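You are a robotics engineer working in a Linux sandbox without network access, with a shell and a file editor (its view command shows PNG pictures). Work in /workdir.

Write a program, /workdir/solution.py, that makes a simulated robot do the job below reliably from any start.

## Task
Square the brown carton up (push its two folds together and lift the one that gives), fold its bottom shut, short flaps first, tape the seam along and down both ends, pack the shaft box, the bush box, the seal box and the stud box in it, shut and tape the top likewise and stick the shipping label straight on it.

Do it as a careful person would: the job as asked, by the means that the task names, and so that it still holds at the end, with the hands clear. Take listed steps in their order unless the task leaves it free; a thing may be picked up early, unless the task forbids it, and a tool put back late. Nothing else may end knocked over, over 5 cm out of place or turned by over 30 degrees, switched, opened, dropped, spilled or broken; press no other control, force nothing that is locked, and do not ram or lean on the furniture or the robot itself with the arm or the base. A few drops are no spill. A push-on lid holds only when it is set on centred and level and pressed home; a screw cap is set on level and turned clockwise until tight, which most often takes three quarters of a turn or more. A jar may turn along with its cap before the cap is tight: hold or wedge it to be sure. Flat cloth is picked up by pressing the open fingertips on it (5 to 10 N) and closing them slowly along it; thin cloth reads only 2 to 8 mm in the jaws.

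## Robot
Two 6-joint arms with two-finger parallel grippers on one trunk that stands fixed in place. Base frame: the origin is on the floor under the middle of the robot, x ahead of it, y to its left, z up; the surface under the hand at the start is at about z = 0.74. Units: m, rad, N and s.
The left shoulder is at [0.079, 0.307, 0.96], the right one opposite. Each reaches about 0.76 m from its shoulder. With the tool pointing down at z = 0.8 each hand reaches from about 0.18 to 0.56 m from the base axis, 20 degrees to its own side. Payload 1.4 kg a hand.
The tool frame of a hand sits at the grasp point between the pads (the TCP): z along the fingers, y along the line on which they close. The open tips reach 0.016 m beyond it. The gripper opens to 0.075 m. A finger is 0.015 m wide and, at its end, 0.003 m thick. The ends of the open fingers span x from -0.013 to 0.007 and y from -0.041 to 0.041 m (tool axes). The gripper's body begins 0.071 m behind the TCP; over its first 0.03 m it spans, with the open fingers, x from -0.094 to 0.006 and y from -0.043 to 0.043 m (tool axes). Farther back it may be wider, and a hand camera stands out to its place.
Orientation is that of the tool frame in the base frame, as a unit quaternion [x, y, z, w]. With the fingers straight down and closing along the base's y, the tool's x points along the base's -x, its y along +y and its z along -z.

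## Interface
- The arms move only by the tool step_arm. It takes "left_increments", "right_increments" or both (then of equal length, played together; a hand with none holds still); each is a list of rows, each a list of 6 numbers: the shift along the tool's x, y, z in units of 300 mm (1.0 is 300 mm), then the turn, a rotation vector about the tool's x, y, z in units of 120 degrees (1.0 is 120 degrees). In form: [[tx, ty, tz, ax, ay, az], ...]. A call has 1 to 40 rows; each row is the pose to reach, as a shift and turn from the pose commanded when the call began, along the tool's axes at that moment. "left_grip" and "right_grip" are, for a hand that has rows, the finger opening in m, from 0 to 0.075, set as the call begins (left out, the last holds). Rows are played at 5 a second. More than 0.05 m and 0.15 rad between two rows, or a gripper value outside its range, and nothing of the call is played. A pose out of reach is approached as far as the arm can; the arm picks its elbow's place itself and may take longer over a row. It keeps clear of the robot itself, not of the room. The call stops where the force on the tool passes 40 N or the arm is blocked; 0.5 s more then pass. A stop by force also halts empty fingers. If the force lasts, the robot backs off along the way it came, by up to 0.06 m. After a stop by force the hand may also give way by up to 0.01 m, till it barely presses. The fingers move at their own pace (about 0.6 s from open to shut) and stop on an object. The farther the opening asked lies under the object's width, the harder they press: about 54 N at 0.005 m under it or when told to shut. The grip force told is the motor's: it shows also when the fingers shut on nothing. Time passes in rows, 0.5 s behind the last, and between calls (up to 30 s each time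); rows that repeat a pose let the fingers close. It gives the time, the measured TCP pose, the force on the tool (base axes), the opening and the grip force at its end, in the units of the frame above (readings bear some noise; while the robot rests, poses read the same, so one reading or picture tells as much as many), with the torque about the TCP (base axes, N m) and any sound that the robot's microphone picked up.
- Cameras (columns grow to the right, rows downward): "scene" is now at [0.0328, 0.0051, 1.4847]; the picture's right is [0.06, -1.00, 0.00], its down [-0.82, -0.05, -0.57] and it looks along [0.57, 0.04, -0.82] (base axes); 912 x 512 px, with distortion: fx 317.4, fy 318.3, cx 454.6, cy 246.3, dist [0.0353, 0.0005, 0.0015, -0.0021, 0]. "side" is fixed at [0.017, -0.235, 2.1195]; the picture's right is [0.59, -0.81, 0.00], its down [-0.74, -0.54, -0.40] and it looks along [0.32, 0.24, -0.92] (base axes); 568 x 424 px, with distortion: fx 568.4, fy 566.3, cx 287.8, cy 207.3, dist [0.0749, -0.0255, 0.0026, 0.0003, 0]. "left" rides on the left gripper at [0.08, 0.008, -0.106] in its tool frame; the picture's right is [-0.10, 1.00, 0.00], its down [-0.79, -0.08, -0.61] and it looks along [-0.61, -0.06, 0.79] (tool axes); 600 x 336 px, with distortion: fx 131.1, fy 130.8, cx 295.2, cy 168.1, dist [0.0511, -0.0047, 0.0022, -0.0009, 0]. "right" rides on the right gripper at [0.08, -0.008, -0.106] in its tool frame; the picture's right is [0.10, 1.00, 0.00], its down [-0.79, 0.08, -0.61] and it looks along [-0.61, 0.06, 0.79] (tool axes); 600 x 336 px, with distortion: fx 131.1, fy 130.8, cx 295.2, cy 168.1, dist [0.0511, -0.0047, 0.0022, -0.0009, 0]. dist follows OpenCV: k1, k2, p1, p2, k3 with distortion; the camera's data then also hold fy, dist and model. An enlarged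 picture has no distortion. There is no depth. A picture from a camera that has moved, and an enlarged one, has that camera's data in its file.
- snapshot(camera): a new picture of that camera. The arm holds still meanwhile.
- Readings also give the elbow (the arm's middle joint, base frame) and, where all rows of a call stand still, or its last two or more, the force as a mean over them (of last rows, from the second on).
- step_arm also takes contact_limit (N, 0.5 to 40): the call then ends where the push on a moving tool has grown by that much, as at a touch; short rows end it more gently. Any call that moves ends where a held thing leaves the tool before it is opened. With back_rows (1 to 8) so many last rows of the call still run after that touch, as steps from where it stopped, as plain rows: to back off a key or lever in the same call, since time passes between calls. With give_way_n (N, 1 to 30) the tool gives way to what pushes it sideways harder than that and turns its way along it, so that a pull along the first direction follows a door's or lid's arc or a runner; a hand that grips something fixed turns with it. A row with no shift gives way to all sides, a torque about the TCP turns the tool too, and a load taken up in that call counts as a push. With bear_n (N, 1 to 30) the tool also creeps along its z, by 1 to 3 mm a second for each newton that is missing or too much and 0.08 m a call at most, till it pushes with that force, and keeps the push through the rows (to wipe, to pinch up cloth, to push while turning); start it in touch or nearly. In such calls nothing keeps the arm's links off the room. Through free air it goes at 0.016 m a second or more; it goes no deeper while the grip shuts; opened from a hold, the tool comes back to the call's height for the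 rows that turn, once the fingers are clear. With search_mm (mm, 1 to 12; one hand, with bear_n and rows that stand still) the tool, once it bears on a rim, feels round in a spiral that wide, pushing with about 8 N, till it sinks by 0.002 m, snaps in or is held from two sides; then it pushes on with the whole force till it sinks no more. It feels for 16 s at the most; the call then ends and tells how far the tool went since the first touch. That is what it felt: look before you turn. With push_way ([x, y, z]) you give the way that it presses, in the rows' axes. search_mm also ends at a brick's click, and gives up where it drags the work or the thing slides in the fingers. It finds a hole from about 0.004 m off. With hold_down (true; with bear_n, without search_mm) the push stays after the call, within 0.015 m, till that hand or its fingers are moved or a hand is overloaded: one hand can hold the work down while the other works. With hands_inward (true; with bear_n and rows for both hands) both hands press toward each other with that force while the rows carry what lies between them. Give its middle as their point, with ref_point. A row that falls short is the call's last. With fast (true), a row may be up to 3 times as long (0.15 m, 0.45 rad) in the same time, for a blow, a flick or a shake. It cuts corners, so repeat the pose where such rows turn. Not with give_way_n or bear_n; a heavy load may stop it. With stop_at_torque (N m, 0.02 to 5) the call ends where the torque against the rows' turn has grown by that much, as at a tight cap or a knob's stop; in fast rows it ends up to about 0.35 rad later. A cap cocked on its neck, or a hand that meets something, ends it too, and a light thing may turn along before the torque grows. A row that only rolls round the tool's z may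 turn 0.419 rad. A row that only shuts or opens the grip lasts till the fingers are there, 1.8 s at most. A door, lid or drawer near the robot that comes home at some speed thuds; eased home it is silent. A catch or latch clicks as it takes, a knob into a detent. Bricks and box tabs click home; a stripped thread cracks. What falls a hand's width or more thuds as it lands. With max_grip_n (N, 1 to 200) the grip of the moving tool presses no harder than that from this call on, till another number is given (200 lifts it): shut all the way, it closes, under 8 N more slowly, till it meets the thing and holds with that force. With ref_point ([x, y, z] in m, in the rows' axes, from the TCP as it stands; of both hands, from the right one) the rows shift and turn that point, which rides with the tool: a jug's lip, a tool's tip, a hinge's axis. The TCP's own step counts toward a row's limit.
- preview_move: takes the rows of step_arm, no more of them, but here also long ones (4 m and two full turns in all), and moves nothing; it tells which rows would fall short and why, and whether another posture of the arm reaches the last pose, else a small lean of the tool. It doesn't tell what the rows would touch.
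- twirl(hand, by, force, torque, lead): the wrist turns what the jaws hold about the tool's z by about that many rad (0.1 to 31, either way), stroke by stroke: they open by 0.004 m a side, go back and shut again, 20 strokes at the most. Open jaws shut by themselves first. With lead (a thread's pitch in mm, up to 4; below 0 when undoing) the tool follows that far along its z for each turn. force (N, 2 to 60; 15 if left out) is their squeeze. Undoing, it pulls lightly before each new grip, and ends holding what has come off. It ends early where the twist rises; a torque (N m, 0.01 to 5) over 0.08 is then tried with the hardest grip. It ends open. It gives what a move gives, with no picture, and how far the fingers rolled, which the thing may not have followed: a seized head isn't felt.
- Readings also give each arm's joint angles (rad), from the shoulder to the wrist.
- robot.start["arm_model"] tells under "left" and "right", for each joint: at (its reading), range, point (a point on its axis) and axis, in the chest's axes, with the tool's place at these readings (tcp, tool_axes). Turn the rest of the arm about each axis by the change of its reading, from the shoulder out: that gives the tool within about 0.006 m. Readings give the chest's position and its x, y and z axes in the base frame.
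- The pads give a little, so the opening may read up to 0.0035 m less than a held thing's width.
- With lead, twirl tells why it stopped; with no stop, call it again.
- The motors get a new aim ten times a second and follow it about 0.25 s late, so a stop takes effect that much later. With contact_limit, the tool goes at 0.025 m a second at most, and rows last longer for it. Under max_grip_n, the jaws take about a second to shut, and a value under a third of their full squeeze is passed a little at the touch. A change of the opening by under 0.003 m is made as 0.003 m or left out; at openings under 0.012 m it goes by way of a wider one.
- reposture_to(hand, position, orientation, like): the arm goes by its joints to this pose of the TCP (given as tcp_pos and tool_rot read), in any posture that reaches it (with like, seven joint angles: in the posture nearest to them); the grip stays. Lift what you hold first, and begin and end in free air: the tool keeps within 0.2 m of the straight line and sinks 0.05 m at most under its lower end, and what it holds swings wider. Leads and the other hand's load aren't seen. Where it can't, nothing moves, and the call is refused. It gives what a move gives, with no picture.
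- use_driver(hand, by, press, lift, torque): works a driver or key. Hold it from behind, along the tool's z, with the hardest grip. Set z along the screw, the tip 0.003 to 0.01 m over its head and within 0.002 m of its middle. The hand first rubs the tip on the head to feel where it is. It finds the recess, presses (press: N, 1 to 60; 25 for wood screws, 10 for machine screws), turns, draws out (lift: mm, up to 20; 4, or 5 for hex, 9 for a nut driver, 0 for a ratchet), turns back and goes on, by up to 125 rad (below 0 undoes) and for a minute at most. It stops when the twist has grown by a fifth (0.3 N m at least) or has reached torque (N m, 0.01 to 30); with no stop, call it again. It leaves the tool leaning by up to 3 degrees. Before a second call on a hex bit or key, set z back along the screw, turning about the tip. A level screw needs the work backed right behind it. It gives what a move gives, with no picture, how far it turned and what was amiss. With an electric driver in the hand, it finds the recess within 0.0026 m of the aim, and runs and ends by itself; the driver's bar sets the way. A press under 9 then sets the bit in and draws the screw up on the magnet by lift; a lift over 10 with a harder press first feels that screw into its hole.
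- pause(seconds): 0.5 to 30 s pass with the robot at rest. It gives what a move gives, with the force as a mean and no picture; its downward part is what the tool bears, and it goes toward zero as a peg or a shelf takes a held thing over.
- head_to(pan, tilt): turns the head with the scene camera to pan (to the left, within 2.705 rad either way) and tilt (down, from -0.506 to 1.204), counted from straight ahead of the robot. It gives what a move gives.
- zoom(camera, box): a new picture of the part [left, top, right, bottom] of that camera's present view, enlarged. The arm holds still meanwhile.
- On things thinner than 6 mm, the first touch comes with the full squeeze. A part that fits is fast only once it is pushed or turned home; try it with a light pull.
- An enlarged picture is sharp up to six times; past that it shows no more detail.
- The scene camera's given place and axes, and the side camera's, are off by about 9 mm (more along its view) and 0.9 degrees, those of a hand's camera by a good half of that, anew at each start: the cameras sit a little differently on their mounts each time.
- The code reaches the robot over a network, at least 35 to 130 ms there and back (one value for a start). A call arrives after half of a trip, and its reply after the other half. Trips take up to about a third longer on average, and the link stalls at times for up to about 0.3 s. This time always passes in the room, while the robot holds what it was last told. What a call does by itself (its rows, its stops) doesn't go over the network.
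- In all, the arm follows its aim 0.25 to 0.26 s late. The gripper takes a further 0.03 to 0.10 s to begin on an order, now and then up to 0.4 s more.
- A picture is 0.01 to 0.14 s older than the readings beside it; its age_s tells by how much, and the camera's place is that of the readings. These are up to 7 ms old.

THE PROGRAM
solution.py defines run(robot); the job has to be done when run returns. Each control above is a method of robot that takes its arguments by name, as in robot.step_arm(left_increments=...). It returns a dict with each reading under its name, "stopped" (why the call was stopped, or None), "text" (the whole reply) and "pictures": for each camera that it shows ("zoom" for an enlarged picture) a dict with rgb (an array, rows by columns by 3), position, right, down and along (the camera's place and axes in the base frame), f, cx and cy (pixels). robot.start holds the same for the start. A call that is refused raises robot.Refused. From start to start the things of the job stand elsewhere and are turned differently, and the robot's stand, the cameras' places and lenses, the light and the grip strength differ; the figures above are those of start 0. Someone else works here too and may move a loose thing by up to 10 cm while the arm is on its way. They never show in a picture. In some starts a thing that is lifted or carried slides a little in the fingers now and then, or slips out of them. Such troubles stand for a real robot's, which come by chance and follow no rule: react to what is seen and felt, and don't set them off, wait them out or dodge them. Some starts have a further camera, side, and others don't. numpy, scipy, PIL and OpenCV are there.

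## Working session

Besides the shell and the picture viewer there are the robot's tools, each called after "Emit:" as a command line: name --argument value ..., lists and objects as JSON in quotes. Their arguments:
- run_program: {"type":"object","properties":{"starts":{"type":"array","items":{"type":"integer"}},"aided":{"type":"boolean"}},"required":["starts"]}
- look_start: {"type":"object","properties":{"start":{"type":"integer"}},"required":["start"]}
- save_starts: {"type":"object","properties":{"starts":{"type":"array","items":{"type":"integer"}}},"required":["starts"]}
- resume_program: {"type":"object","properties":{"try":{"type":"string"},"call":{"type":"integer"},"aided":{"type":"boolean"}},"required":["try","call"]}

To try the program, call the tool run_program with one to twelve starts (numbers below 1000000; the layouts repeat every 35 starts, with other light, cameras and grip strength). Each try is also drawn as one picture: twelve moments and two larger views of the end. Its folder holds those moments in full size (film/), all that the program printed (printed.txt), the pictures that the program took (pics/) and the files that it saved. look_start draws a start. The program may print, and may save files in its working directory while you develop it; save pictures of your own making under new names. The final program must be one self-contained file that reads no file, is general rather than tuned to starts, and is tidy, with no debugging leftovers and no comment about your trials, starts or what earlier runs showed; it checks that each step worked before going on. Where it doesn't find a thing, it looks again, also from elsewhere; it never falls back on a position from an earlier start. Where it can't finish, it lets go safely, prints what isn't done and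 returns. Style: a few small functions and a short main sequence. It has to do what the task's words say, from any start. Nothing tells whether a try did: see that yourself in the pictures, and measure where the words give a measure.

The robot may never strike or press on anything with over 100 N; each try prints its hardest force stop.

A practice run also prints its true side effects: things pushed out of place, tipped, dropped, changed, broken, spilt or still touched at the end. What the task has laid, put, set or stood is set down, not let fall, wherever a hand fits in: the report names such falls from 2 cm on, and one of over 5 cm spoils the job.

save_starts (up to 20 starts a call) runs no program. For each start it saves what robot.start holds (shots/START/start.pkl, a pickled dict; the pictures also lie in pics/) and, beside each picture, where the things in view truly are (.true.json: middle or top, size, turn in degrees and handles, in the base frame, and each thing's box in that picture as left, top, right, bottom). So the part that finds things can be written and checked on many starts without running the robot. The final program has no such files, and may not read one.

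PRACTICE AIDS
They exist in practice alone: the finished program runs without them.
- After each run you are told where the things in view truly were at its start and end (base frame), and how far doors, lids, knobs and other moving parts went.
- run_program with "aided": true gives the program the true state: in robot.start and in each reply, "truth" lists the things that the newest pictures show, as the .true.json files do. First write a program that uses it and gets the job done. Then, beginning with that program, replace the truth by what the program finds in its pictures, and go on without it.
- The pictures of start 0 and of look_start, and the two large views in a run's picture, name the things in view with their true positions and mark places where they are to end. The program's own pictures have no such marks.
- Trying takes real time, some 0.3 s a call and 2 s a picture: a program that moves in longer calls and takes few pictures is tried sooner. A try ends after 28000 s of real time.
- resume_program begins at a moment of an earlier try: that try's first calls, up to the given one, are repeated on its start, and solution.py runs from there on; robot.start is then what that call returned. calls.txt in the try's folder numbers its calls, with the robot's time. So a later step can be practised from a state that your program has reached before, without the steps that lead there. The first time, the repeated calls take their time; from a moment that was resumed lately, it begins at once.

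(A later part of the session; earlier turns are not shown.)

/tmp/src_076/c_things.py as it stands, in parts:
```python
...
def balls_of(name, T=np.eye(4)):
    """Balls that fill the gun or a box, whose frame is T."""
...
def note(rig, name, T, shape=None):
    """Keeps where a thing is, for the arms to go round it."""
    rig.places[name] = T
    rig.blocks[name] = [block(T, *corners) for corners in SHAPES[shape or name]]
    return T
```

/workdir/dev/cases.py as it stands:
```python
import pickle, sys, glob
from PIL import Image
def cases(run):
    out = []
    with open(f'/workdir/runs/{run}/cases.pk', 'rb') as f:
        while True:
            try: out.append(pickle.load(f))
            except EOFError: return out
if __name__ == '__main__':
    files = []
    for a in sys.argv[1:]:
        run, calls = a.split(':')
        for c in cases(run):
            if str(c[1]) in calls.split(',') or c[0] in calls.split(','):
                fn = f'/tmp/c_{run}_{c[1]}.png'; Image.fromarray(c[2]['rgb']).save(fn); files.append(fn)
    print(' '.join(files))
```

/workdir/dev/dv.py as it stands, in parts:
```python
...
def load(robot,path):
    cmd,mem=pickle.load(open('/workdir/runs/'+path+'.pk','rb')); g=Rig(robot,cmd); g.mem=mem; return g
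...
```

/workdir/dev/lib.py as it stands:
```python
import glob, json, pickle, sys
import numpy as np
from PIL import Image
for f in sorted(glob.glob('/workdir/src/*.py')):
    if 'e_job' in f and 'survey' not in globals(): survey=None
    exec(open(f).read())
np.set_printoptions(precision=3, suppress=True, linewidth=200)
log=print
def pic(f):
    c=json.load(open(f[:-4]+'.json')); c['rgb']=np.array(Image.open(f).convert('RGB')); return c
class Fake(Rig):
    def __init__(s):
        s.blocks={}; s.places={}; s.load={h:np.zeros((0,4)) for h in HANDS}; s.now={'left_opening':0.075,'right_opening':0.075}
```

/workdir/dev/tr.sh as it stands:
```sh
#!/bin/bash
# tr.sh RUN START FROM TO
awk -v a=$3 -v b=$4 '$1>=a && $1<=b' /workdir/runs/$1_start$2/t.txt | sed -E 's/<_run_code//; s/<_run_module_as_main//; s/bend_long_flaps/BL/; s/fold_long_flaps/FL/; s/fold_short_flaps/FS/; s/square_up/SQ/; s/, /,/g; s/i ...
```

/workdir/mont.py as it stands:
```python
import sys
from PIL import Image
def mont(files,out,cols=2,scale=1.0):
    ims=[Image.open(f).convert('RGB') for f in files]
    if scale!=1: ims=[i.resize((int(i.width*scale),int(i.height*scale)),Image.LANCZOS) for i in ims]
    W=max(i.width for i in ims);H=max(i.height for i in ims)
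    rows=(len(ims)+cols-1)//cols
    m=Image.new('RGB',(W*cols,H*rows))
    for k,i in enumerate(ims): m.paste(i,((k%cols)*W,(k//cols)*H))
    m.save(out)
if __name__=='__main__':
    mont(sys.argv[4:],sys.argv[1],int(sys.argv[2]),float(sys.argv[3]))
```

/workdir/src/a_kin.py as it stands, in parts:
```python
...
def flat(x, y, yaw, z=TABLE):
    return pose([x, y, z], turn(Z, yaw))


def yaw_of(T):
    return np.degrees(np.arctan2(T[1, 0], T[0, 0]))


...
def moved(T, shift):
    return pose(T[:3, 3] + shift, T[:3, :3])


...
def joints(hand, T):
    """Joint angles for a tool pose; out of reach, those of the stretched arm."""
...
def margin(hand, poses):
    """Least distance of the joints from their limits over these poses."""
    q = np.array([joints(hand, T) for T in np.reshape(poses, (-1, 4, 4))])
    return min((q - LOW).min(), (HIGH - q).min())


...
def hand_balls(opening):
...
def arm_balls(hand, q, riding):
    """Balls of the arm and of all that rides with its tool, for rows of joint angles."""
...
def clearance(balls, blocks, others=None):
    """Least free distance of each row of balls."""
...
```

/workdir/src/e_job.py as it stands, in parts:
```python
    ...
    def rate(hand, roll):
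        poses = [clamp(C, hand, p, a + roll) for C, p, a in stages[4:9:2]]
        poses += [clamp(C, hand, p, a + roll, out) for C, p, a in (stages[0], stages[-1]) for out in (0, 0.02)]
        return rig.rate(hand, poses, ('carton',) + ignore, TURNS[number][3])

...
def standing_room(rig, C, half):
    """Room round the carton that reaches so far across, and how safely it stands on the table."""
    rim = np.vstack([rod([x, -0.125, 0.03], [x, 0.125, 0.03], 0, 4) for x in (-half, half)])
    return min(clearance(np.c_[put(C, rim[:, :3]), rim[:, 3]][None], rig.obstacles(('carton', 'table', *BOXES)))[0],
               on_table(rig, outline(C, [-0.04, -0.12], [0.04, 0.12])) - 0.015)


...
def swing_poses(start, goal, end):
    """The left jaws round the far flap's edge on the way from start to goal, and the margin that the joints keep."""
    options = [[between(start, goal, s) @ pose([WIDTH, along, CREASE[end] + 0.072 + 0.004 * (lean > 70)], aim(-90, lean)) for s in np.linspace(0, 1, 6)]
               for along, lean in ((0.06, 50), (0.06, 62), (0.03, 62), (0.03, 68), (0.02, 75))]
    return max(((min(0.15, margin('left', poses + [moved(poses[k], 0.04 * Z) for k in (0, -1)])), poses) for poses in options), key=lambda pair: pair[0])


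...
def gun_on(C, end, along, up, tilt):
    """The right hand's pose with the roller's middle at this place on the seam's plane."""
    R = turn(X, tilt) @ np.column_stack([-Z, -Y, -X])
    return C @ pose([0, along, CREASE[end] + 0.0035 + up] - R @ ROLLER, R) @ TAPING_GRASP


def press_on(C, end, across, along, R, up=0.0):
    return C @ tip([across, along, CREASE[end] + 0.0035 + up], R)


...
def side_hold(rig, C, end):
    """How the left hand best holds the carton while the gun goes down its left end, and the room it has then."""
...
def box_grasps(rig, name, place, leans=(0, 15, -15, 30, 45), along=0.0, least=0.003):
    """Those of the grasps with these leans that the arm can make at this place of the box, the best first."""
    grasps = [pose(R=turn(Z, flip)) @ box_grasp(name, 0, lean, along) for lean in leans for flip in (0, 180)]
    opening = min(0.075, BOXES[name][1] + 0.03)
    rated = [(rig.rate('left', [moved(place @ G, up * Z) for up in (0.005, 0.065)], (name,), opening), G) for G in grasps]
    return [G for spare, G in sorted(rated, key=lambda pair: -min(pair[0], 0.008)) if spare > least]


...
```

```bash
cd /workdir && python3 - <<'E'
exec(open('/workdir/dev/lib.py').read())
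for s in (4,14,19,7,8,1,26):
    st=pickle.loads(pickle.load(open(f'/workdir/runs/078_start{s}/steps.pk','rb'))[7]); rig=Fake(); rig.__dict__.update(st)
    print(s,*[(k,(rig.places[k][:2,3]*1000).round().astype(int).tolist(),round(yaw_of(rig.places[k]))) for k in ('station','bench','bottom taping','top taping')], round(side_hold(rig,rig.places['bottom taping'],'bottom')[0],3),round(side_hold(rig,rig.places['top taping'],'top')[0],3))
E
for s in 4 14 19 7 8 1 26; do echo "$s: $(sed -n '/== 6/,/== 7/p' runs/078_start$s/o.txt | grep '^carton' | sed -E 's/carton bottom open//; s/0.87[0-9] //; s/ (bw|lw|rw|btf|ftf)=[0-9]+//g; s/ +/ /g' | tr '\n' '|')"; done; dev/tr.sh 078 4 173 313 150 | grep -v travel | awk 'NR%3==0' | head -50
```

```text
4 ('station', [420, 0], 0) ('bench', [420, 0], 0) ('bottom taping', [420, -30], 45) ('top taping', [420, -30], 45) 0.007 0.032
14 ('station', [480, 30], 4) ('bench', [480, 30], 4) ('bottom taping', [420, -30], 53) ('top taping', [480, 0], 53) 0.035 0.034
19 ('station', [450, 0], 0) ('bench', [450, 0], 0) ('bottom taping', [420, -30], 53) ('top taping', [420, -30], 45) 0.035 0.032
7 ('station', [450, 0], 0) ('bench', [450, 0], 0) ('bottom taping', [450, -30], 60) ('top taping', [480, 0], 53) 0.046 0.034
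8 ('station', [450, 90], 13) ('bench', [450, 90], 13) ('bottom taping', [420, -30], 53) ('top taping', [480, 0], 53) 0.035 0.034
1 ('station', [450, 0], 0) ('bench', [450, 0], 0) ('bottom taping', [480, -30], 60) ('top taping', [480, 0], 53) 0.044 0.034
26 ('station', [480, 60], 8) ('bench', [480, 60], 8) ('bottom taping', [420, -30], 53) ('top taping', [540, 30], 60) 0.035 0.034
4:  [0.426 0.001] -0.6 lbf=102 rbf=102| [0.426 0.001] -0.6 lbf=102 rbf=102| [ 0.424 -0.025] 43.0 lbf=102 rbf=102| [0.493 0.02 ] 0.886 -5.0 bbf=10 lbf=101 rbf=101| [0.493 0.02 ] 0.886 -5.0 bbf=10 lbf=101 rbf=101| [0.48 0.044] 4.5 bbf=6 lbf=101 rbf=101| [ 0.452 -0.011] 49.3 bbf=15 fbf=4 lbf=101 rbf=101| [ 0.452 -0.01 ] 0.88 53.6 bbf=15 fbf=4 lbf=101 rbf=101| [ 0.448 -0.006] 50.9 bbf=54 fbf=53 lbf=101 rbf=101|
14:  [0.477 0.035] 6.5 lbf=96 rbf=101| [0.477 0.035] 6.5 lbf=96 rbf=101| [ 0.418 -0.028] 50.9 lbf=94 rbf=101| [0.455 0.017] 49.9 bbf=53 fbf=21 lbf=94 rbf=101| [0.46 0.024] 48.9 bbf=54 fbf=53 lbf=94 rbf=101|
19:  [0.443 0.004] -4.4 lbf=99 rbf=96| [0.443 0.004] -4.4 lbf=99 rbf=96| [ 0.425 -0.027] 53.9 lbf=98 rbf=96| [ 0.422 -0.033] 51.1 bbf=53 fbf=52 lbf=98 rbf=96|
7:  [ 0.437 -0.002] 0.9 lbf=96 rbf=95| [ 0.437 -0.002] 0.9 lbf=96 rbf=95| [ 0.456 -0.035] 59.6 lbf=95 rbf=95| [ 0.454 -0.041] 58.7 bbf=53 fbf=52 lbf=95 rbf=95|
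8:  [0.444 0.093] 7.6 lbf=92 rbf=94| [0.444 0.093] 7.6 lbf=92 rbf=94| [ 0.419 -0.019] 51.0 lbf=92 rbf=94| [ 0.416 -0.023] 47.9 bbf=53 fbf=52 lbf=92 rbf=94|
1:  [0.442 0.004] -6.7 lbf=96 rbf=93| [0.442 0.004] -6.7 lbf=96 rbf=93| [ 0.48 -0.02] 59.0 lbf=96 rbf=92| [ 0.476 -0.025] 56.1 bbf=53 fbf=52 lbf=96 rbf=92|
26:  [0.479 0.06 ] 8.4 lbf=95 rbf=98| [0.479 0.06 ] 8.4 lbf=95 rbf=98| [ 0.415 -0.03 ] 51.9 lbf=95 rbf=98| [ 0.416 -0.032] 50.1 bbf=54 fbf=52 lbf=95 rbf=98|
180 343 grip<swing_to<FL C[427,3,876]/-2/0 bw=91 lbf=102 rbf=102 L[86,48,251]F[0,0,1]o3
183 346 track<swing_to<FL C[423,-13,877]/25/0 bw=92 lbf=102 rbf=102 L[82,44,255]F[0,1,0]o3
186 350 track<swing_to<FL C[423,-25,877]/43/1 bw=92 lbf=102 rbf=102 L[80,44,256]F[0,1,-1]o3
194 363 track<BL<FL C[436,14,876]/-2/0 bw=92 lbf=102 rbf=101 R[-83,-111,230]F[2,2,-2]o40
198 366 track<bend<BL C[436,-9,876]/-3/0 bbf=12 bw=92 fbf=3 lbf=102 rbf=101 L[65,46,280]F[-2,-6,-11]o2 R[-75,-78,221]F[4,2,-1]o40
202 369 track<bend<BL C[453,-12,881]/-6/3 bbf=8 bw=92 lbf=101 rbf=101 L[-18,9,216]F[0,0,0]o0 R[-73,-74,248]F[0,0,1]o40
206 372 track<bend<BL C[452,-12,876]/-5/0 bbf=8 bw=92 lbf=101 rbf=101 L[-7,4,198]F[0,-1,-1]o0 R[-86,-82,223]F[-1,-1,0]o40
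209 376 track<BL<FL C[452,-12,877]/-5/1 bbf=9 bw=92 lbf=101 rbf=101 R[-91,-91,256]F[-2,-2,1]o40
213 379 track<bend<BL C[455,-7,878]/-3/1 bbf=10 bw=92 fbf=-2 lbf=101 rbf=101 L[-47,9,159]F[-2,-4,-5]o0 R[-83,-69,252]F[4,5,-3]o40
217 382 track<bend<BL C[487,-1,876]/-2/1 bbf=10 bw=92 fbf=-6 ftf=-13 lbf=101 rbf=101 L[-49,0,161]F[-1,-7,-3]o0 R[-84,-69,238]F[9,13,-14]o42
221 384 track<bend<BL C[489,1,876]/-1/1 bbf=10 bw=92 fbf=-5 ftf=-13 lbf=101 rbf=101 L[-50,-1,161]F[-2,-7,-3]o0 R[-84,-70,236]F[10,14,-16]o42
225 387 track<bend<BL C[489,1,876]/-1/1 bbf=10 bw=92 fbf=-5 ftf=-13 lbf=101 rbf=101 L[-50,-2,161]F[-3,-8,-4]o0 R[-83,-70,235]F[10,14,-17]o42
229 390 track<bend<BL C[489,2,876]/-1/1 bbf=10 bw=92 fbf=-5 ftf=-13 lbf=101 rbf=101 L[-50,-2,161]F[-3,-8,-4]o0 R[-83,-70,235]F[10,14,-17]o42
233 392 track<bend<BL C[489,2,876]/-1/1 bbf=10 bw=92 fbf=-5 ftf=-13 lbf=101 rbf=101 L[-50,-2,161]F[-3,-8,-4]o0 R[-83,-70,235]F[10,14,-17]o42
237 399 BL<FL C[487,3,876]/-1/1 bbf=10 bw=92 ftf=-10 lbf=101 rbf=101 L[-46,-3,161]F[-3,-8,-4]o0 R[-83,-76,219]F[9,10,-28]o41
244 407 track<swing_to<FL C[522,28,887]/-11/8 bbf=6 bw=92 lbf=101 rbf=101 L[53,42,244]F[0,0,0]o70
247 411 track<swing_to<FL C[503,31,876]/-11/0 bbf=6 bw=92 lbf=101 rbf=101 L[26,42,249]F[0,0,0]o0
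250 414 track<swing_to<FL C[494,40,876]/-5/0 bbf=6 bw=92 lbf=101 rbf=101 L[-45,24,252]F[-1,0,0]o0
253 418 shift<swing_to<FL C[480,44,876]/4/0 bbf=6 bw=92 lbf=101 rbf=101 L[-28,22,291]F[-1,1,2]o50
258 424 grip<swing_to<FL C[479,41,877]/9/0 bbf=6 bw=92 lbf=101 rbf=101 L[86,13,255]F[1,0,1]o33
261 428 track<swing_to<FL C[460,27,878]/25/1 bbf=32 bw=92 lbf=101 rbf=101 L[47,11,246]F[4,-12,-3]o33
264 432 track<swing_to<FL C[445,-20,879]/49/1 bbf=3 bw=90 fbf=11 lbf=101 rbf=101 L[74,16,262]F[-6,5,1]o3
270 438 track<swing_to<FL C[453,-10,879]/49/2 bbf=15 bw=91 fbf=4 lbf=101 rbf=101 L[82,48,277]F[1,-1,-1]o70
273 442 track<swing_to<FL C[456,-10,885]/48/6 bbf=7 bw=89 lbf=101 rbf=101 L[83,52,246]F[-1,2,1]o3
276 444 track<swing_to<FL C[445,-15,884]/48/5 bbf=8 bw=88 fbf=6 lbf=101 rbf=101 L[79,51,248]F[-5,2,3]o3
279 448 grip<swing_to<FL C[450,-12,879]/54/2 bbf=16 bw=92 fbf=5 lbf=101 rbf=101 L[44,50,247]F[-2,3,2]o50
286 456 track<BL<FL C[450,-7,876]/51/0 bbf=14 bw=92 lbf=101 rbf=101 L[85,0,253]F[0,0,1]o0
290 458 track<bend<BL C[449,-4,876]/51/0 bbf=31 bw=92 fbf=5 lbf=101 rbf=101 L[51,-4,246]F[-5,-1,-3]o0 R[-87,-10,228]F[4,0,1]o40
294 461 track<bend<BL C[449,-5,876]/51/0 bbf=82 bw=92 fbf=6 lbf=101 rbf=101 L[22,-6,207]F[-5,-1,-6]o0 R[-87,-9,224]F[3,1,0]o40
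298 464 track<BL<FL C[448,-5,876]/51/0 bbf=90 bw=92 lbf=101 rbf=101 R[-98,-10,253]F[-2,0,1]o40
302 467 track<bend<BL C[448,-4,876]/51/0 bbf=90 bw=92 fbf=21 lbf=101 rbf=101 L[18,-6,196]F[-5,0,-11]o0 R[-68,-8,244]F[7,0,-2]o40
306 470 track<bend<BL C[450,-2,876]/51/0 bbf=90 btf=2 bw=92 fbf=73 lbf=101 rbf=101 L[19,-6,196]F[-5,-1,-12]o0 R[-34,-7,212]F[8,0,-6]o40
310 474 BL<FL C[447,-7,876]/51/0 bbf=90 bw=92 fbf=90 ftf=3 lbf=101 R[-18,-7,194]F[0,0,-12]o40
```

```bash
cd /workdir && dev/tr.sh 078 4 186 196 230; grep -E 'STOP (187|201)' runs/078_start4/o.txt; echo; dev/tr.sh 078 14 166 212 150 | awk 'NR<8 || NR%2==0' | sed -E 's/ (bw|lbf|rbf)=[0-9]+//g'; sed -n 186,195p runs/078_start4/calls.txt
```

```text
186 350 track<swing_to<FL C[423,-25,877]/43/1 bw=92 lbf=102 rbf=102 L[80,44,256]F[0,1,-1]o3
187 351 grip<swing_to<FL C[424,-25,876]/43/0 bw=92 lbf=102 rbf=102 L[78,44,258]F[1,1,-1]o50
188 353 shift<swing_to<FL C[424,-25,876]/43/0 bw=92 lbf=102 rbf=102 L[80,54,282]F[-1,0,2]o50
191 358 travel<BL<FL C[424,-25,876]/43/0 bw=92 lbf=102 rbf=102 R[-122,-1,255]F[1,0,-1]o40
193 362 travel<BL<FL C[436,14,876]/-2/0 bw=92 lbf=102 rbf=101 L[84,48,283]F[0,-3,-6]o2
194 363 track<BL<FL C[436,14,876]/-2/0 bw=92 lbf=102 rbf=101 R[-83,-111,230]F[2,2,-2]o40
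195 364 track<BL<FL C[432,3,876]/-2/0 bbf=3 bw=92 lbf=102 rbf=101 L[79,48,284]F[-1,-3,-6]o2
196 365 track<bend<BL C[436,3,876]/-3/0 bbf=6 bw=92 fbf=2 lbf=102 rbf=101 L[73,46,283]F[-1,-5,-9]o2 R[-76,-90,220]F[3,2,-2]o40
  STOP 187 None ["row 1 (row 1: the arm can't take that pose from this posture; short by 0.0 m and 0.07 rad)"]
  STOP 201 stopped in row 1 (left hand): the held thing left the tool; the commanded pose is now the measured o []

167 328 travel<BL<FL C[418,-28,876]/51/0 R[-125,-2,254]F[1,0,-1]o40
168 333 travel<BL<FL C[418,-28,876]/51/0 L[120,1,258]F[0,0,-1]o0
169 334 track<BL<FL C[418,-28,876]/51/0 R[-104,0,229]F[3,0,-2]o40
170 335 track<BL<FL C[418,-28,876]/51/0 L[101,0,254]F[0,0,0]o0
171 336 track<bend<BL C[419,-26,876]/50/0 L[93,0,255]F[0,0,0]o0 R[-92,1,222]F[2,0,-1]o40
173 337 track<bend<BL C[421,-26,877]/50/0 bbf=9 fbf=3 L[80,2,254]F[-3,0,0]o0 R[-91,0,225]F[3,0,0]o40
174 338 track<bend<BL C[421,-27,877]/50/0 bbf=22 fbf=6 L[63,3,250]F[-6,0,-1]o0 R[-89,0,230]F[5,0,0]o40
175 339 track<bend<BL C[419,-28,876]/49/0 bbf=33 fbf=6 L[51,2,243]F[-6,0,-3]o0 R[-88,0,228]F[5,0,0]o40
178 341 track<bend<BL C[418,-30,876]/49/0 bbf=65 fbf=6 ftf=3 L[29,2,217]F[-5,0,-5]o0 R[-89,-1,225]F[4,0,0]o40
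181 343 track<bend<BL C[419,-29,876]/49/0 bbf=88 fbf=5 ftf=3 L[19,1,194]F[-4,0,-6]o0 R[-89,-1,224]F[4,0,0]o40
183 346 track<BL<FL C[420,-27,876]/49/0 bbf=90 R[-105,-1,252]F[-2,0,2]o40
186 348 track<bend<BL C[420,-28,876]/49/0 bbf=90 fbf=8 L[18,2,188]F[-3,0,-11]o0 R[-83,-1,254]F[5,0,-1]o40
188 350 track<bend<BL C[427,-19,876]/49/0 bbf=90 btf=9 fbf=18 ftf=-3 L[15,2,188]F[-6,-1,-12]o0 R[-76,2,231]F[10,0,-3]o40
191 352 track<bend<BL C[435,-10,875]/49/1 bbf=90 btf=15 fbf=43 ftf=-2 L[3,1,187]F[-8,-2,-12]o0 R[-58,1,224]F[10,0,-5]o40
194 354 track<bend<BL C[453,14,876]/51/0 bbf=63 btf=8 fbf=39 ftf=-8 L[-36,8,177]F[-5,-2,-11]o0 R[-62,0,222]F[10,-2,-15]o40
196 356 track<bend<BL C[453,13,876]/51/0 bbf=63 btf=8 fbf=39 ftf=-8 L[-35,6,178]F[-5,-4,-12]o0 R[-63,1,221]F[8,-2,-17]o40
199 358 track<bend<BL C[453,13,876]/51/0 bbf=62 btf=8 fbf=39 ftf=-8 L[-35,6,177]F[-5,-6,-13]o0 R[-63,1,220]F[7,-1,-18]o40
202 360 track<bend<BL C[453,13,876]/51/0 bbf=62 btf=8 fbf=39 ftf=-8 L[-34,6,177]F[-5,-6,-14]o0 R[-63,1,220]F[7,-1,-18]o40
204 361 track<bend<BL C[453,13,876]/51/0 bbf=62 btf=8 fbf=39 ftf=-8 L[-34,5,177]F[-4,-6,-14]o0 R[-63,1,220]F[7,-1,-18]o40
207 363 track<bend<BL C[453,13,876]/51/0 bbf=62 btf=8 fbf=39 ftf=-8 L[-34,5,177]F[-4,-6,-14]o0 R[-63,1,220]F[7,-1,-18]o40
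210 365 BL<FL C[452,12,876]/51/0 bbf=63 btf=7 fbf=39 ftf=-7 R[-82,3,198]F[4,0,-16]o40
212 373 BL<FL C[455,17,876]/50/0 bbf=53 btf=3 fbf=21 L[31,0,272]F[0,0,0]o0 R[-146,-3,272]F[-1,0,0]o40
186 349.6 s step_arm
187 351.2 s step_arm
188 352.6 s step_arm
189 352.6 s zoom
190 353.4 s reposture_to
191 358.0 s step_arm
192 358.8 s reposture_to
193 362.3 s step_arm
194 363.3 s step_arm
195 364.2 s step_arm
```

```bash
cd /workdir && python3 - <<'E'
exec(open('/workdir/dev/lib.py').read())
for s in (4,14):
    st=pickle.loads(pickle.load(open(f'/workdir/runs/078_start{s}/steps.pk','rb'))[7]); rig=Fake(); rig.__dict__.update(st)
    C=rig.places['carton']; end='bottom'
    gun = np.vstack([hand_balls(0.022), balls_of('gun', np.linalg.inv(TAPING_GRASP))])
    R=arm_balls('right', np.array([joints('right', gun_on(C, end, *at)) for at in STROKE[2:]]), gun); right=R.reshape(-1,4)
    room,h=side_hold(rig,C,end); L=arm_balls('left', joints('left', press_on(C, end, *h)), hand_balls(0))[0]
    d=np.linalg.norm(L[:,None,:3]-right[None,:,:3],axis=2)-L[:,None,3]-right[None,:,3]
    for k in np.argsort(d.ravel())[:3]:
        i,j=np.unravel_index(k,d.shape); print(s,round(d[i,j],3),'L',i,L[i],'R',divmod(j,R.shape[1]),right[j])
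    out=[]
    for along in (-0.08,-0.04,0,0.04,0.08,0.1):
      for az in range(-180,180,30):
        for lean in (25,36):
          for roll in (-90,-45,0,45,90):
            hold=(0.066,along,aim(az,lean,roll=roll)); T=press_on(C,end,*hold)
            if margin('left',T)<0.1: continue
            r=rig.rate('left', [press_on(C, end, *hold, up) for up in (0, 0.05)], ('carton', *BOXES))
            if r>0.008: out.append((round(clearance(arm_balls('left', joints('left', T), hand_balls(0)), [], right)[0],3),along,az,lean,roll,round(r,3)))
    print(sorted(out)[::-1][:14])
    if s==4:
      for yaw in (45,53,60):
        for x in (0.42,0.45,0.48):
          C=flat(x,-0.03,yaw); ignore = ('carton', 'table', 'gun') + tuple(BOXES)
          print(x,yaw,round(standing_room(rig,C,0.1),3),round(rig.rate('right', [gun_on(C, end, *at) for at in STROKE], ignore, 0.022, balls_of('gun', np.linalg.inv(TAPING_GRASP))),3),round(0.2 * swing_poses(C, C, end)[0],3),round(side_hold(rig,C,end)[0],3))
      print({k:(v[0][0][:3,3]) for k,v in rig.blocks.items()})
E
```

```text
4 0.015 L 4 [0.218 0.247 1.196 0.04 ] R (np.int64(1), np.int64(56)) [0.21  0.188 1.155 0.018]
4 0.017 L 5 [0.253 0.235 1.192 0.04 ] R (np.int64(1), np.int64(56)) [0.21  0.188 1.155 0.018]
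4 0.026 L 5 [0.253 0.235 1.192 0.04 ] R (np.int64(1), np.int64(57)) [0.222 0.177 1.14  0.018]
[(np.float64(0.021), 0.1, -120, 36, -45, np.float64(0.063)), (np.float64(0.017), 0.1, -150, 36, -90, np.float64(0.016)), (np.float64(0.016), 0.08, -120, 36, -45, np.float64(0.062)), (np.float64(0.014), 0.1, -150, 36, -45, np.float64(0.016)), (np.float64(0.012), 0.08, -150, 36, -90, np.float64(0.012)), (np.float64(0.011), 0.1, -120, 25, -45, np.float64(0.041)), (np.float64(0.008), 0.08, -120, 25, -45, np.float64(0.038)), (np.float64(0.008), 0.08, -150, 36, 0, np.float64(0.02)), (np.float64(0.008), 0.04, -120, 36, -45, np.float64(0.058)), (np.float64(0.007), 0.08, -120, 36, 0, np.float64(0.065)), (np.float64(0.006), 0.1, -150, 25, -90, np.float64(0.009)), (np.float64(0.004), 0.08, -150, 36, -45, np.float64(0.013)), (np.float64(0.003), 0.1, -150, 36, 0, np.float64(0.023)), (np.float64(0.002), 0.04, -120, 36, 0, np.float64(0.061))]
0.42 45 0.006 0.017 0.03 0.007
0.45 45 -0.023 -0.005 0.03 -0.005
0.48 45 -0.042 -0.022 0.03 -0.017
0.42 53 0.005 -0.015 0.03 0.035
0.45 53 -0.024 -0.03 0.03 0.032
0.48 53 -0.042 -0.039 0.03 0.024
0.42 60 0.007 -0.034 0.03 0.046
0.45 60 -0.022 -0.046 0.03 0.046
0.48 60 -0.042 -0.057 0.03 0.044
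{'table': array([ 0.69 , -0.042,  0.67 ]), 'leaflet': array([0.668, 0.054, 0.869]), 'feeder': array([ 0.507, -0.472,  0.778]), 'carton': array([ 0.448, -0.006,  0.863]), 'gun': array([ 0.428, -0.636,  0.769]), 'bush box': array([0.62 , 0.349, 0.757]), 'shaft box': array([0.524, 0.419, 0.765]), 'stud box': array([0.276, 0.371, 0.754]), 'seal box': array([0.479, 0.495, 0.753])}
14 -0.009 L 4 [0.234 0.258 1.191 0.04 ] R (np.int64(1), np.int64(56)) [0.228 0.225 1.155 0.018]
14 0.0 L 5 [0.271 0.249 1.188 0.04 ] R (np.int64(1), np.int64(56)) [0.228 0.225 1.155 0.018]
14 0.002 L 3 [0.198 0.267 1.194 0.045] R (np.int64(1), np.int64(56)) [0.228 0.225 1.155 0.018]
[(np.float64(0.0), 0.1, -120, 36, -45, np.float64(0.054)), (np.float64(-0.004), 0.08, -120, 36, -45, np.float64(0.053)), (np.float64(-0.006), 0.1, -120, 25, -45, np.float64(0.035)), (np.float64(-0.006), 0.08, -120, 36, 0, np.float64(0.057)), (np.float64(-0.007), 0.1, -120, 36, 0, np.float64(0.057)), (np.float64(-0.007), 0.1, -150, 36, 0, np.float64(0.011)), (np.float64(-0.008), 0.1, -120, 36, -90, np.float64(0.056)), (np.float64(-0.008), 0.1, -120, 25, 0, np.float64(0.039)), (np.float64(-0.01), 0.1, -90, 25, 0, np.float64(0.056)), (np.float64(-0.01), 0.1, -90, 25, -45, np.float64(0.056)), (np.float64(-0.01), 0.1, -90, 25, -90, np.float64(0.062)), (np.float64(-0.011), 0.08, -90, 25, 0, np.float64(0.054)), (np.float64(-0.011), 0.04, -120, 36, -90, np.float64(0.053)), (np.float64(-0.012), 0.1, -60, 25, -45, np.float64(0.061))]
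```

```bash
cd /workdir && sed -n '/== 2/,$p' runs/078_start24/o.txt | cut -c1-170 | grep -v '^  File\|^    ' | grep -vE '^(shaft|bush|seal) box' | head -24; grep -E '^(table|shaft|bush|seal|stud|carton)' runs/078_start24/o.txt | head -6; dev/tr.sh 078 24 60 110 190 | sed -E 's/C\[[^L]*L/L/' | head -32
```

```text
== 2 clearing the table: call 60 t 83 cpu 3 real 442
carton flat [0.36  0.147] 0.748 -0.0 bw=178
stud box [0.198, 0.256, 0.754] 95.0 0
carton flat [0.39  0.136] 0.748 12.8 bw=178
stud box [0.198, 0.256, 0.754] 95.0 0
stud box [0.198, 0.256, 0.754] 95.0 0
stud box [0.198, 0.256, 0.754] 95.0 0
slide [0.019 0.035 0.   ] [0.203 0.254 0.768] [-0.198  0.063 -0.978]
stud box [0.216, 0.289, 0.754] 96.0 0
  STOP 108 None ["row 1 (row 1: the arm would meet the robot's body; short by 0.005 m and 0.0 rad)"]
  STOP 109 None ["row 1 (row 1: the arm would meet the robot's body; short by 0.017 m and 0.0 rad)"]
  STOP 112 stopped in row 4 (left hand): the force on the tool passed its limit at 43 N (the readings are from  []
stud box [0.217, 0.29, 0.754] 96.0 0
  STOP 116 None ["row 1 (row 1: the arm would meet the robot's body; short by 0.005 m and 0.017 rad)"]
  STOP 117 None ["row 2 (row 2: the arm would meet the robot's body; short by 0.008 m and 0.0 rad)"]
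  STOP 118 None ["row 1 (row 1: the arm would meet the robot's body; short by 0.018 m and 0.0 rad)"]
  STOP 121 stopped in row 4 (left hand): the force on the tool passed its limit at 40 N (the readings are from  []
  STOP 123 None ["row 2 (row 2: the arm would meet the robot's body; short by 0.018 m and 0.0 rad)"]
stud box [0.195, 0.287, 0.754] 93.0 0
slide [0.033 0.023 0.   ] [0.2   0.287 0.768] [-0.207  0.02  -0.978]
stud box [0.225, 0.31, 0.754] 93.0 0
  STOP 141 None ["row 1 (row 1: the arm would meet the robot's body; short by 0.008 m and 0.0 rad)"]
  STOP 144 stopped in row 3 (left hand): the force on the tool passed its limit at 45 N (the readings are from  []
  STOP 146 None ["row 3 (row 3: the arm would meet the robot's body; short by 0.007 m and 0.0 rad)"]
table 0.18800000000000008 [-0.634  0.678] leaflet 0.6720000000000005 -0.15399999999999936 0.282000000000001
carton flat [0.36  0.147] 0.748 -0.0 bw=178
shaft box [0.559, 0.278, 0.765] 6.0 0
bush box [0.427, 0.412, 0.757] -168.0 0
seal box [0.391, 0.337, 0.753] -13.0 0
stud box [0.198, 0.256, 0.754] 95.0 0
60 83 shift<set_down<park_gun C[360,60,748]/0/90  R[57,-610,69]F[0,0,2]o52
62 96 travel<drag<place_flat L[0,126,51]F[0,0,-1]o0
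63 101 travel<drag<place_flat C[360,60,748]/0/90 bw=178 R[0,-113,51]F[0,0,0]o0
64 102 track<drag<place_flat L[1,126,24]F[0,0,-1]o0 R[0,-112,25]F[0,0,-2]o0
65 103 drag<place_flat L[1,125,12]F[0,0,-1]o0 R[0,-112,13]F[0,0,-1]o0
66 106 drag<place_flat L[0,122,8]F[0,-1,-2]o0 R[-2,-113,10]F[1,-1,-3]o0
67 107 shift<drag<place_flat L[-2,124,57]F[0,0,1]o0 R[-3,-113,55]F[0,0,2]o0
68 112 travel<retire<place_flat C[409,51,748]/13/90 bw=178 R[-353,-621,244]F[0,0,0]o0
70 116 travel<pick<carry_box L[98,351,62]F[0,0,-1]o75
71 116 track<pick<carry_box L[97,351,48]F[0,0,-1]o75
72 118 track<pick<carry_box L[99,348,5]F[0,0,-1]o75
73 122 grip<pick<carry_box L[98,346,2]F[0,0,0]o46
74 123 shift<pick<carry_box L[97,347,30]F[0,0,3]o46 bush[426,412,783]/-168/1
75 124 travel<set_down<carry_box L[180,368,42]F[0,0,1]o46 bush[501,448,796]/-179/1
76 126 track<set_down<carry_box L[175,368,16]F[0,0,1]o46 bush[497,447,770]/-179/1
77 126 track<set_down<carry_box L[177,370,18]F[0,1,2]o46 bush[498,450,772]/-180/1
78 128 set_down<carry_box<shift_box L[178,370,3]F[0,0,0]o46 bush[498,451,757]/-180/1
79 129 grip<release<set_down L[177,370,3]F[0,0,0]o74
80 130 shift<set_down<carry_box L[174,370,61]F[0,0,2]o74
82 133 travel<pick<carry_box L[45,287,56]F[0,-1,2]o74
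83 134 track<pick<carry_box L[47,286,46]F[0,-1,0]o74
84 135 track<pick<carry_box L[45,282,6]F[0,0,-1]o74
85 139 grip<pick<carry_box L[43,281,4]F[0,0,0]o49 seal[391,335,753]/-12/0
86 140 shift<pick<carry_box L[41,282,35]F[0,0,2]o49 seal[389,335,784]/-12/0
87 142 travel<set_down<carry_box L[-51,371,42]F[0,0,3]o49 seal[280,404,790]/0/0
88 143 track<set_down<carry_box L[-50,372,19]F[0,0,1]o49 seal[281,404,769]/0/1
89 144 track<set_down<carry_box L[-55,372,19]F[0,0,2]o49 seal[276,404,767]/1/0
90 145 set_down<carry_box<shift_box L[-53,372,4]F[0,0,-2]o49 seal[277,405,753]/1/0
91 146 grip<release<set_down L[-53,372,5]F[0,0,-2]o75
92 148 shift<set_down<carry_box L[-55,371,65]F[0,0,4]o75
94 151 travel<slide_box<pull_box L[-157,246,54]F[0,0,-1]o0
95 152 track<slide_box<pull_box L[-156,245,42]F[0,0,-2]o0
```

```bash
cd /workdir && dev/tr.sh 078 24 96 114 170 | sed -E 's/C\[[^L]*L/L/'; python3 - <<'E'
exec(open('/workdir/dev/lib.py').read())
st=pickle.loads(pickle.load(open(f'/workdir/runs/078_start24/steps.pk','rb'))[2]); rig=Fake(); rig.__dict__.update(st)
B=note(rig,'stud box',flat(0.216,0.289,96)); del rig.blocks['seal box']
for G in box_grasps(rig,'stud box',B):
    T=B@G; print(T[:3,2],T[:3,0],joints('left',T),[round(clearance(arm_balls('left',joints('left',moved(T,up*Z)),hand_balls(0.062)),BODY)[0],3) for up in (0,0.03,0.065)])
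L=pickle.load(open('/workdir/dev/layouts.pk','rb'))
print(type(L), list(L)[:2] if isinstance(L,dict) else len(L))
import itertools
rows=[]
for s in range(35):
    t=L[s]
    t={x['name']:x for x in t} if isinstance(t,list) else t
    for n in BOXES:
        if t[n]['centre'][0]<0.29: rows.append((s,n,t[n]['centre'][:2],t[n]['yaw']))
print(*rows,sep='\n')
E
```

```text
97 153 slide_box<pull_box<shift_box L[-155,245,32]F[-1,0,-11]o0
98 154 track<slide_box<pull_box L[-151,250,32]F[1,2,-6]o0 stud[200,261,754]/95/0
99 155 track<slide_box<pull_box L[-143,257,32]F[1,2,-6]o0 stud[207,269,754]/95/0
101 156 track<slide_box<pull_box L[-136,263,32]F[1,2,-7]o0 stud[212,277,754]/96/0
102 157 track<slide_box<pull_box L[-129,273,32]F[1,2,-7]o0 stud[216,289,754]/96/0
103 157 track<slide_box<pull_box L[-129,273,32]F[1,3,-7]o0
105 159 shift<slide_box<pull_box L[-131,272,80]F[1,0,2]o0
107 162 travel<pick<carry_box L[-134,278,61]F[0,0,-1]o62
108 163 track<pick<carry_box L[-131,277,53]F[2,4,-10]o62
109 164 track<pick<carry_box L[-131,277,53]F[14,24,-71]o62
110 170 grip<pick<carry_box L[-133,279,51]F[0,-1,3]o0
111 171 shift<pick<carry_box L[-137,281,80]F[-1,-3,7]o0
112 172 pick<carry_box<shift_box L[-136,283,33]F[8,15,-40]o0   stopped in row 4 (left hand): the force on the tool passed its limit a
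113 174 grip<pick<carry_box L[-123,277,33]F[-2,0,1]o74
114 175 shift<pick<carry_box L[-122,277,84]F[-2,-2,5]o75
[ 0.  0. -1.] [-0.105  0.995  0.   ] [-0.329  0.108  2.772  0.261  0.     1.137] [np.float64(0.009), np.float64(0.009), np.float64(0.009)]
[ 0.027 -0.257 -0.966] [-0.101  0.961 -0.259] [-0.067  0.017  2.83   0.249 -0.258  1.393] [np.float64(0.008), np.float64(0.008), np.float64(0.008)]
[-0.027  0.257 -0.966] [-0.101  0.961  0.259] [-0.528  0.296  2.654  0.348  0.21   0.922] [np.float64(0.011), np.float64(0.011), np.float64(0.011)]
[ 0.052 -0.497 -0.866] [-0.091  0.861 -0.5  ] [ 0.22   0.079  2.811  0.318 -0.52   1.704] [np.float64(0.006), np.float64(0.006), np.float64(0.006)]
<class 'dict'> [0, 1]
(6, 'bush box', [0.274, 0.5], 47.0)
(6, 'stud box', [0.194, 0.22], -98.0)
(12, 'stud box', [0.241, 0.468], -80.0)
(18, 'stud box', [0.222, 0.323], 86.0)
(22, 'stud box', [0.264, 0.348], -89.0)
(24, 'stud box', [0.198, 0.256], 95.0)
(25, 'seal box', [0.228, 0.384], -143.0)
(32, 'stud box', [0.237, 0.507], -72.0)
(33, 'bush box', [0.264, 0.23], 143.0)
(33, 'stud box', [0.287, 0.332], 115.0)
```

```bash
cd /workdir && python3 - <<'E'
import sys,pickle,json,glob; sys.path.insert(0,'/workdir/dev')
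from cases import cases
c=cases('078_start21'); print(len(c), list(c[-1][3]))
L=pickle.load(open('/workdir/dev/layouts.pk','rb'))
for s in range(35):
    t=L[s]; t={x['name']:x for x in t} if isinstance(t,list) else t
    print(s,[(k,v['centre'][:2],v['yaw']) for k,v in t.items() if 'gun' in k], end='; ')
E
python3 mont.py v/a.png 2 0.75 $(python3 dev/cases.py "078_start21:head 0 1.05,head 0 1.2")
```

```text
11 ['shaft box', 'inside', 'bush box', 'seal box', 'stud box', 'shipping label', 'back bottom flap', 'left bottom flap', 'front bottom flap', 'left top flap', 'back top flap', 'front top flap', 'back wall', 'left wall']
0 [('red tape gun', [0.501, -0.158], 14.0)]; 1 [('red tape gun', [0.53, -0.33], 7.0)]; 2 [('red tape gun', [0.479, -0.301], 2.0)]; 3 [('red tape gun', [0.466, -0.233], 4.0)]; 4 [('red tape gun', [0.438, -0.275], 6.0)]; 5 [('red tape gun', [0.56, -0.25], 4.0)]; 6 [('red tape gun', [0.462, -0.2], 8.0)]; 7 [('red tape gun', [0.479, -0.351], 2.0)]; 8 [('red tape gun', [0.479, -0.201], 2.0)]; 9 [('red tape gun', [0.429, -0.301], 2.0)]; 10 [('red tape gun', [0.529, -0.251], 2.0)]; 11 [('red tape gun', [0.494, -0.277], 5.0)]; 12 [('red tape gun', [0.474, -0.167], -9.0)]; 13 [('red tape gun', [0.589, -0.171], -4.0)]; 14 [('red tape gun', [0.444, -0.16], -6.0)]; 15 [('red tape gun', [0.429, -0.151], 2.0)]; 16 [('red tape gun', [0.354, -0.371], 7.0)]; 17 []; 18 [('red tape gun', [0.379, -0.251], 2.0)]; 19 [('red tape gun', [0.41, -0.273], -10.0)]; 20 [('red tape gun', [0.484, -0.245], -3.0)]; 21 []; 22 [('red tape gun', [0.429, -0.301], 2.0)]; 23 [('red tape gun', [0.584, -0.148], -3.0)]; 24 [('red tape gun', [0.379, -0.251], 2.0)]; 25 [('red tape gun', [0.444, -0.251], 19.0)]; 26 [('red tape gun', [0.545, -0.218], 2.0)]; 27 [('red tape gun', [0.504, -0.187],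 -4.0)]; 28 [('red tape gun', [0.429, -0.201], 2.0)]; 29 [('red tape gun', [0.447, -0.27], 5.0)]; 30 [('red tape gun', [0.519, -0.171], -11.0)]; 31 [('red tape gun', [0.48, -0.273], 5.0)]; 32 [('red tape gun', [0.379, -0.201], 2.0)]; 33 [('red tape gun', [0.436, -0.314], 7.0)]; 34 [('red tape gun', [0.394, -0.146], 0.0)]; 
```

View /workdir/v/a.png

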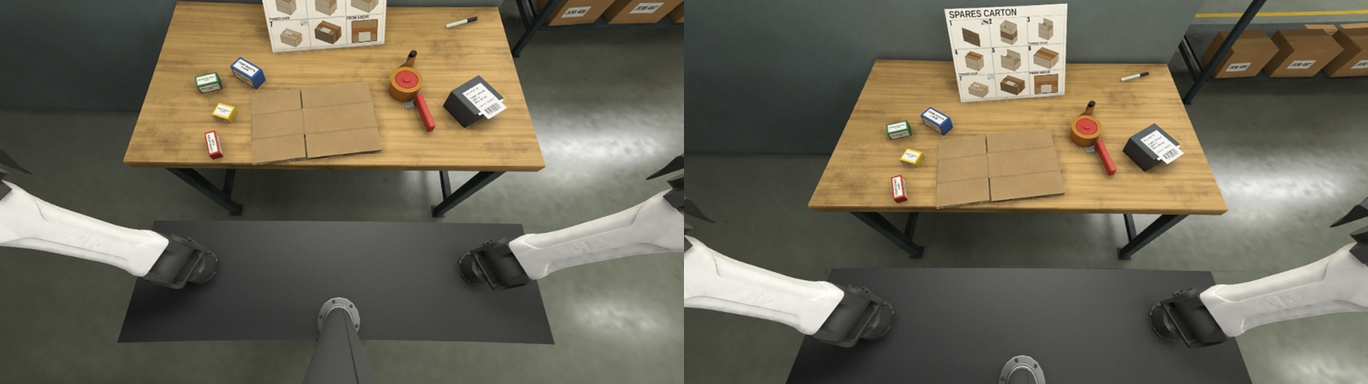

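```bash
cd /workdir && python3 - <<'E'
import glob,re,numpy as np
for f in sorted(glob.glob('runs/07[0-8]_start*/t.txt')):
    last={}; lc=None
    for l in open(f):
        w=l.split(); who=w[2]
        for n,p in re.findall(r'(shaf|bush|seal|stud|red |ship)\[([^\]]*)\]',l):
            p=np.array(eval(p))
            if n in last and np.linalg.norm(p-last[n])>15 and not re.search('set_down|pick<|slide_box|tape|roll|shift<pick|park|Stroke',who.replace('travel<pick','travel')): print(f[5:-6],w[0],who,n,last[n],p)
            last[n]=p
        m=re.search(r'C\[([^\]]+)\]/(-?\d+)',l)
        if m:
            c=np.array(eval(m[1]))
            if lc is not None and np.linalg.norm(c-lc)>20 and who.startswith('travel'): print(f[5:-6],w[0],who,'carton',lc,c)
            lc=c
        if 'held thing' in l and not re.search('lift_fold|square_up|bend|crack',who): print(f[5:-6],l[:170].strip())
E
```

```text
073_start10 43 travel<pick<carry_box stud [436 453 754] [424 393 754]
073_start10 87 travel<meet_folds<crack_open carton [456  25 789] [474  15 766]
073_start10 102 travel<meet_folds<crack_open carton [488  31 779] [478  40 756]
073_start15 81 insist<square_up<_run_code bush [411 516 757] [407 535 757]
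073_start2 106 turn_over<_run_code<_run_module_as_main seal [430 493 753] [442 479 753]
073_start25 92 insist<square_up<_run_code bush [485 475 757] [484 496 757]
073_start3 87 turn_over<_run_code<_run_module_as_main seal [395 471 753] [405 459 753]
076_start0 181 turn_over<_run_code<_run_module_as_main stud [340 526 754] [346 512 754]
076_start10 215 turn_over<_run_code<_run_module_as_main stud [450 479 755] [466 459 754]
076_start14 108 travel<meet_folds<crack_open carton [429 -37 845] [430 -30 821]
076_start14 110 travel<meet_folds<crack_open carton [430 -30 821] [429 -45 759]
076_start14 119 travel<meet_folds<crack_open carton [407 -24 849] [404  22 806]
076_start14 120 travel<meet_folds<crack_open carton [404  22 806] [407   8 758]
076_start25 111 insist<square_up<_run_code bush [483 475 757] [479 500 757]
076_start26 33 30 travel<set_down<ready_gun C[528, 54, 749]/-5/90 bw=178 R[-108, -131, 57]F[-3, 4, 0]o0 red [493, -133, 777]/-37/2  stopped in row 8 (right hand): the held thing left
076_start26 48 53 travel<set_down<park_gun C[529, 57, 750]/-5/90 bw=178 R[67, -416, 130]F[18, -53, -41]o0 red [634, -269, 770]/-9/1  stopped in row 13 (right hand): the held thing le
076_start3 109 turn_over<_run_code<_run_module_as_main seal [397 472 753] [406 458 753]
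078_start10 33 30 travel<set_down<ready_gun C[510, 60, 748]/0/90 bw=178 R[-62, -224, 53]F[-6, 26, -3]o0 red [517, -226, 769]/-9/0  stopped in row 5 (right hand): the held thing left
078_start14 354 travel<set_down<park_gun carton [467  26 876] [503  13 876]
078_start4 193 travel<bend_long_flaps<fold_long_flaps carton [424 -25 876] [436  14 876]
078_start4 242 travel<swing_to<fold_long_flaps carton [493  20 886] [516  29 884]
078_start4 262 429 track<swing_to<fold_long_flaps C[453, 15, 876]/34/0 bbf=7 bw=90 lbf=101 rbf=101 L[73, 14, 260]F[0, -10, -3]o3   stopped in row 3 (left hand): the held thing left
078_start8 71 travel<pick<carry_box seal [632 137 753] [619 197 753]
```

```bash
cd /workdir && dev/tr.sh 076 26 29 49 170 | sed -E 's/C\[[^R]*R/R/' | grep -vE 'track'; for s in 4 14 8 1 26; do echo "-- $s"; sed -n '/== 7/,/== 8/p' runs/078_start$s/o.txt | grep -E '^(roll|taped)' | tail -6 | sed -E 's/ read \[[^]]*\]//; s/, /,/g; s/  +/ /g; s/\[ /[/g; s/\. / /g; s/ pull \[[^]]*\]//' | cut -c1-110; done;  dev/tr.sh 078 14 345 356 190
```

```text
31 26 grip<pick<take_gun R[-15,-293,19]F[1,0,-5]o22 red [547,-218,769]/1/0
32 28 shift<pick<take_gun R[-31,-295,33]F[2,0,7]o22 red [532,-220,778]/1/4
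33 30 travel<set_down<ready_gun R[-108,-131,57]F[-3,4,0]o0 red [493,-133,777]/-37/2  stopped in row 8 (right hand): the held thing left the too
35 32 travel<set_down<ready_gun R[-127,-109,58]F[0,0,1]o0
38 35 set_down<ready_gun R[-125,-107,23]F[0,0,-1]o0
39 36 grip<release<set_down R[-124,-106,22]F[0,0,-1]o30 red [489,-136,777]/-31/2
40 38 shift<set_down<ready_gun R[-124,-107,82]F[0,0,2]o30
42 44 travel<pick<take_gun R[-77,-188,66]F[0,0,1]o52
45 47 grip<pick<take_gun R[-75,-183,49]F[0,0,0]o22 red [487,-141,777]/-35/1
46 49 shift<pick<take_gun R[-91,-189,63]F[0,0,8]o22 red [469,-146,786]/-35/6
48 53 travel<set_down<park_gun R[67,-416,130]F[18,-53,-41]o0 red [634,-269,770]/-9/1  stopped in row 13 (right hand): the held thing left the t
-- 4
roll (0.1365,-0.064,-48) (-7,0) true [16,133,-59] box [0,0] est [7 129 -56.] ripripriprip
roll (0.1365,-0.064,-48) (-7,0) true [14,135,-67] box [0,0] est [5 129 -60.] ripripriprip
roll (0.1365,-0.064,-20) (-5,0) true [16,162,-68] box [0,0] est [9 152 -60.] ripripriprip
roll (0.165,-0.055,-25) (0,0) true [44,197,-15] box [0,0] est [38 194 -3.] ripripriprip
roll (0.17,0.04,-35) (0,0) true [42,193,-15] box [0,0] est [36 191 -2.] ripripriprip
taped 10 0 bbf=90 bw=92 fbf=90 lbf=101 lw=88 rbf=101 None
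-- 14
roll (0.1365,-0.04,-48) (-7,0) true [3,136,-43] box [0,1] est [2 131 -39.] ripripriprip
roll (0.1365,-0.064,-48) (-7,0) true [3,135,-66] box [0,1] est [2 131 -63.] ripripriprip
roll (0.1365,-0.064,-20) (-5,0) true [5,155,-72] box [10,-7] est [5 147 -64.] ripripriprip
roll (0.165,-0.055,-25) (0,0) true [30,199,-22] box [10,-7] est [30 196 -13.] ipripripsnap
roll (0.17,0.04,-35) (0,0) true [28,194,-14] box [10,-7] est [28 193 -5.] ipripripsnap
taped 14 1 bbf=90 bw=92 fbf=90 lbf=94 lw=88 rbf=101 None
-- 8
roll (0.1365,-0.064,-48) (-7,0) true [13,124,-34] box [22,-14] est [19 136 -24.] riprip,snap
roll (0.1365,-0.064,-48) (-7,0) true [11,123,-35] box [22,-14] est [21 137 -25.] riprip,snap
roll (0.1365,-0.064,-20) (-5,0) true [15,132,-25] box [22,-15] est [31 143 -24.] riprip,snap
roll (0.165,-0.055,-25) (0,0) true [-17,146,-56] box [22,-15] est [4 163 -54.] riprip,snap
roll (0.17,0.04,-35) (0,0) true [-32,142,21] box [22,-14] est [-13 155 26.] riprip,snap
taped 13 1 bbf=90 bw=92 fbf=90 lbf=92 lw=88 rbf=94 None
-- 1
roll (0.1365,-0.04,-48) (-7,0) true [5,133,-44] box [0,0] est [5 135 -35.] ripripriprip
roll (0.1365,-0.064,-48) (-7,0) true [3,135,-71] box [0,0] est [0 134 -62.] ripripriprip
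roll (0.1365,-0.064,-20) (-5,0) true [25,139,-46] box [3,-6] est [19 137 -40.] ipripripsnap
roll (0.165,-0.055,-25) (0,0) true [4,164,-60] box [3,-6] est [2 168 -52.] ipripripsnap
roll (0.17,0.04,-35) (0,0) true [-8,152,15] box [3,-6] est [-11 158 24.] ipripripsnap
taped 14 1 bbf=90 bw=92 fbf=90 lbf=96 lw=88 rbf=92 None
-- 26
roll (0.1365,-0.04,-48) (-7,0) true [11,119,-52] box [28,-17] est [3 134 -37.] ripripriprip
roll (0.1365,-0.064,-48) (-7,0) true [8,118,-76] box [28,-17] est [0 134 -63.] ripripriprip
roll (0.1365,-0.064,-20) (-5,0) true [23,128,-53] box [47,-27] est [19 139 -40.] ipripripsnap
roll (0.165,-0.055,-25) (0,0) true [3,148,-71] box [47,-27] est [-1 167 -57.] ipripripsnap
roll (0.17,0.04,-35) (0,0) true [4,152,21] box [47,-27] est [0 171 35.] ipripripsnap
taped 14 1 bbf=90 bw=92 fbf=90 lbf=95 lw=88 rbf=98 None
346 505 roll<tape C[467,26,876]/54/0 bbf=90 bw=92 fbf=90 lbf=94 rbf=101 R[24,268,382]F[8,0,2]o22
347 506 roll<tape C[467,26,876]/54/0 bbf=90 bw=92 fbf=90 lbf=94 rbf=101 R[24,268,382]F[8,0,2]o22
348 508 shift<tape C[467,26,876]/54/0 bbf=90 bw=92 fbf=90 lbf=94 rbf=101 L[65,88,236]F[1,0,1]o0
350 512 travel<retire<tape C[467,26,876]/54/0 bbf=90 bw=92 fbf=90 lbf=94 rbf=101 L[339,568,243]F[0,0,1]o0
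354 524 travel<set_down<park_gun C[503,13,876]/46/0 rbf=101 R[-349,-354,78]F[-1,0,3]o22 red [465,-503,825]/-163/19
355 526 travel<set_down<park_gun C[503,13,876]/46/0  R[-435,-320,41]F[-1,1,3]o22 red [380,-531,795]/-179/6
356 526 track<set_down<park_gun C[503,13,876]/46/0  R[-436,-316,25]F[-1,0,0]o22 red [376,-530,780]/-179/5
```

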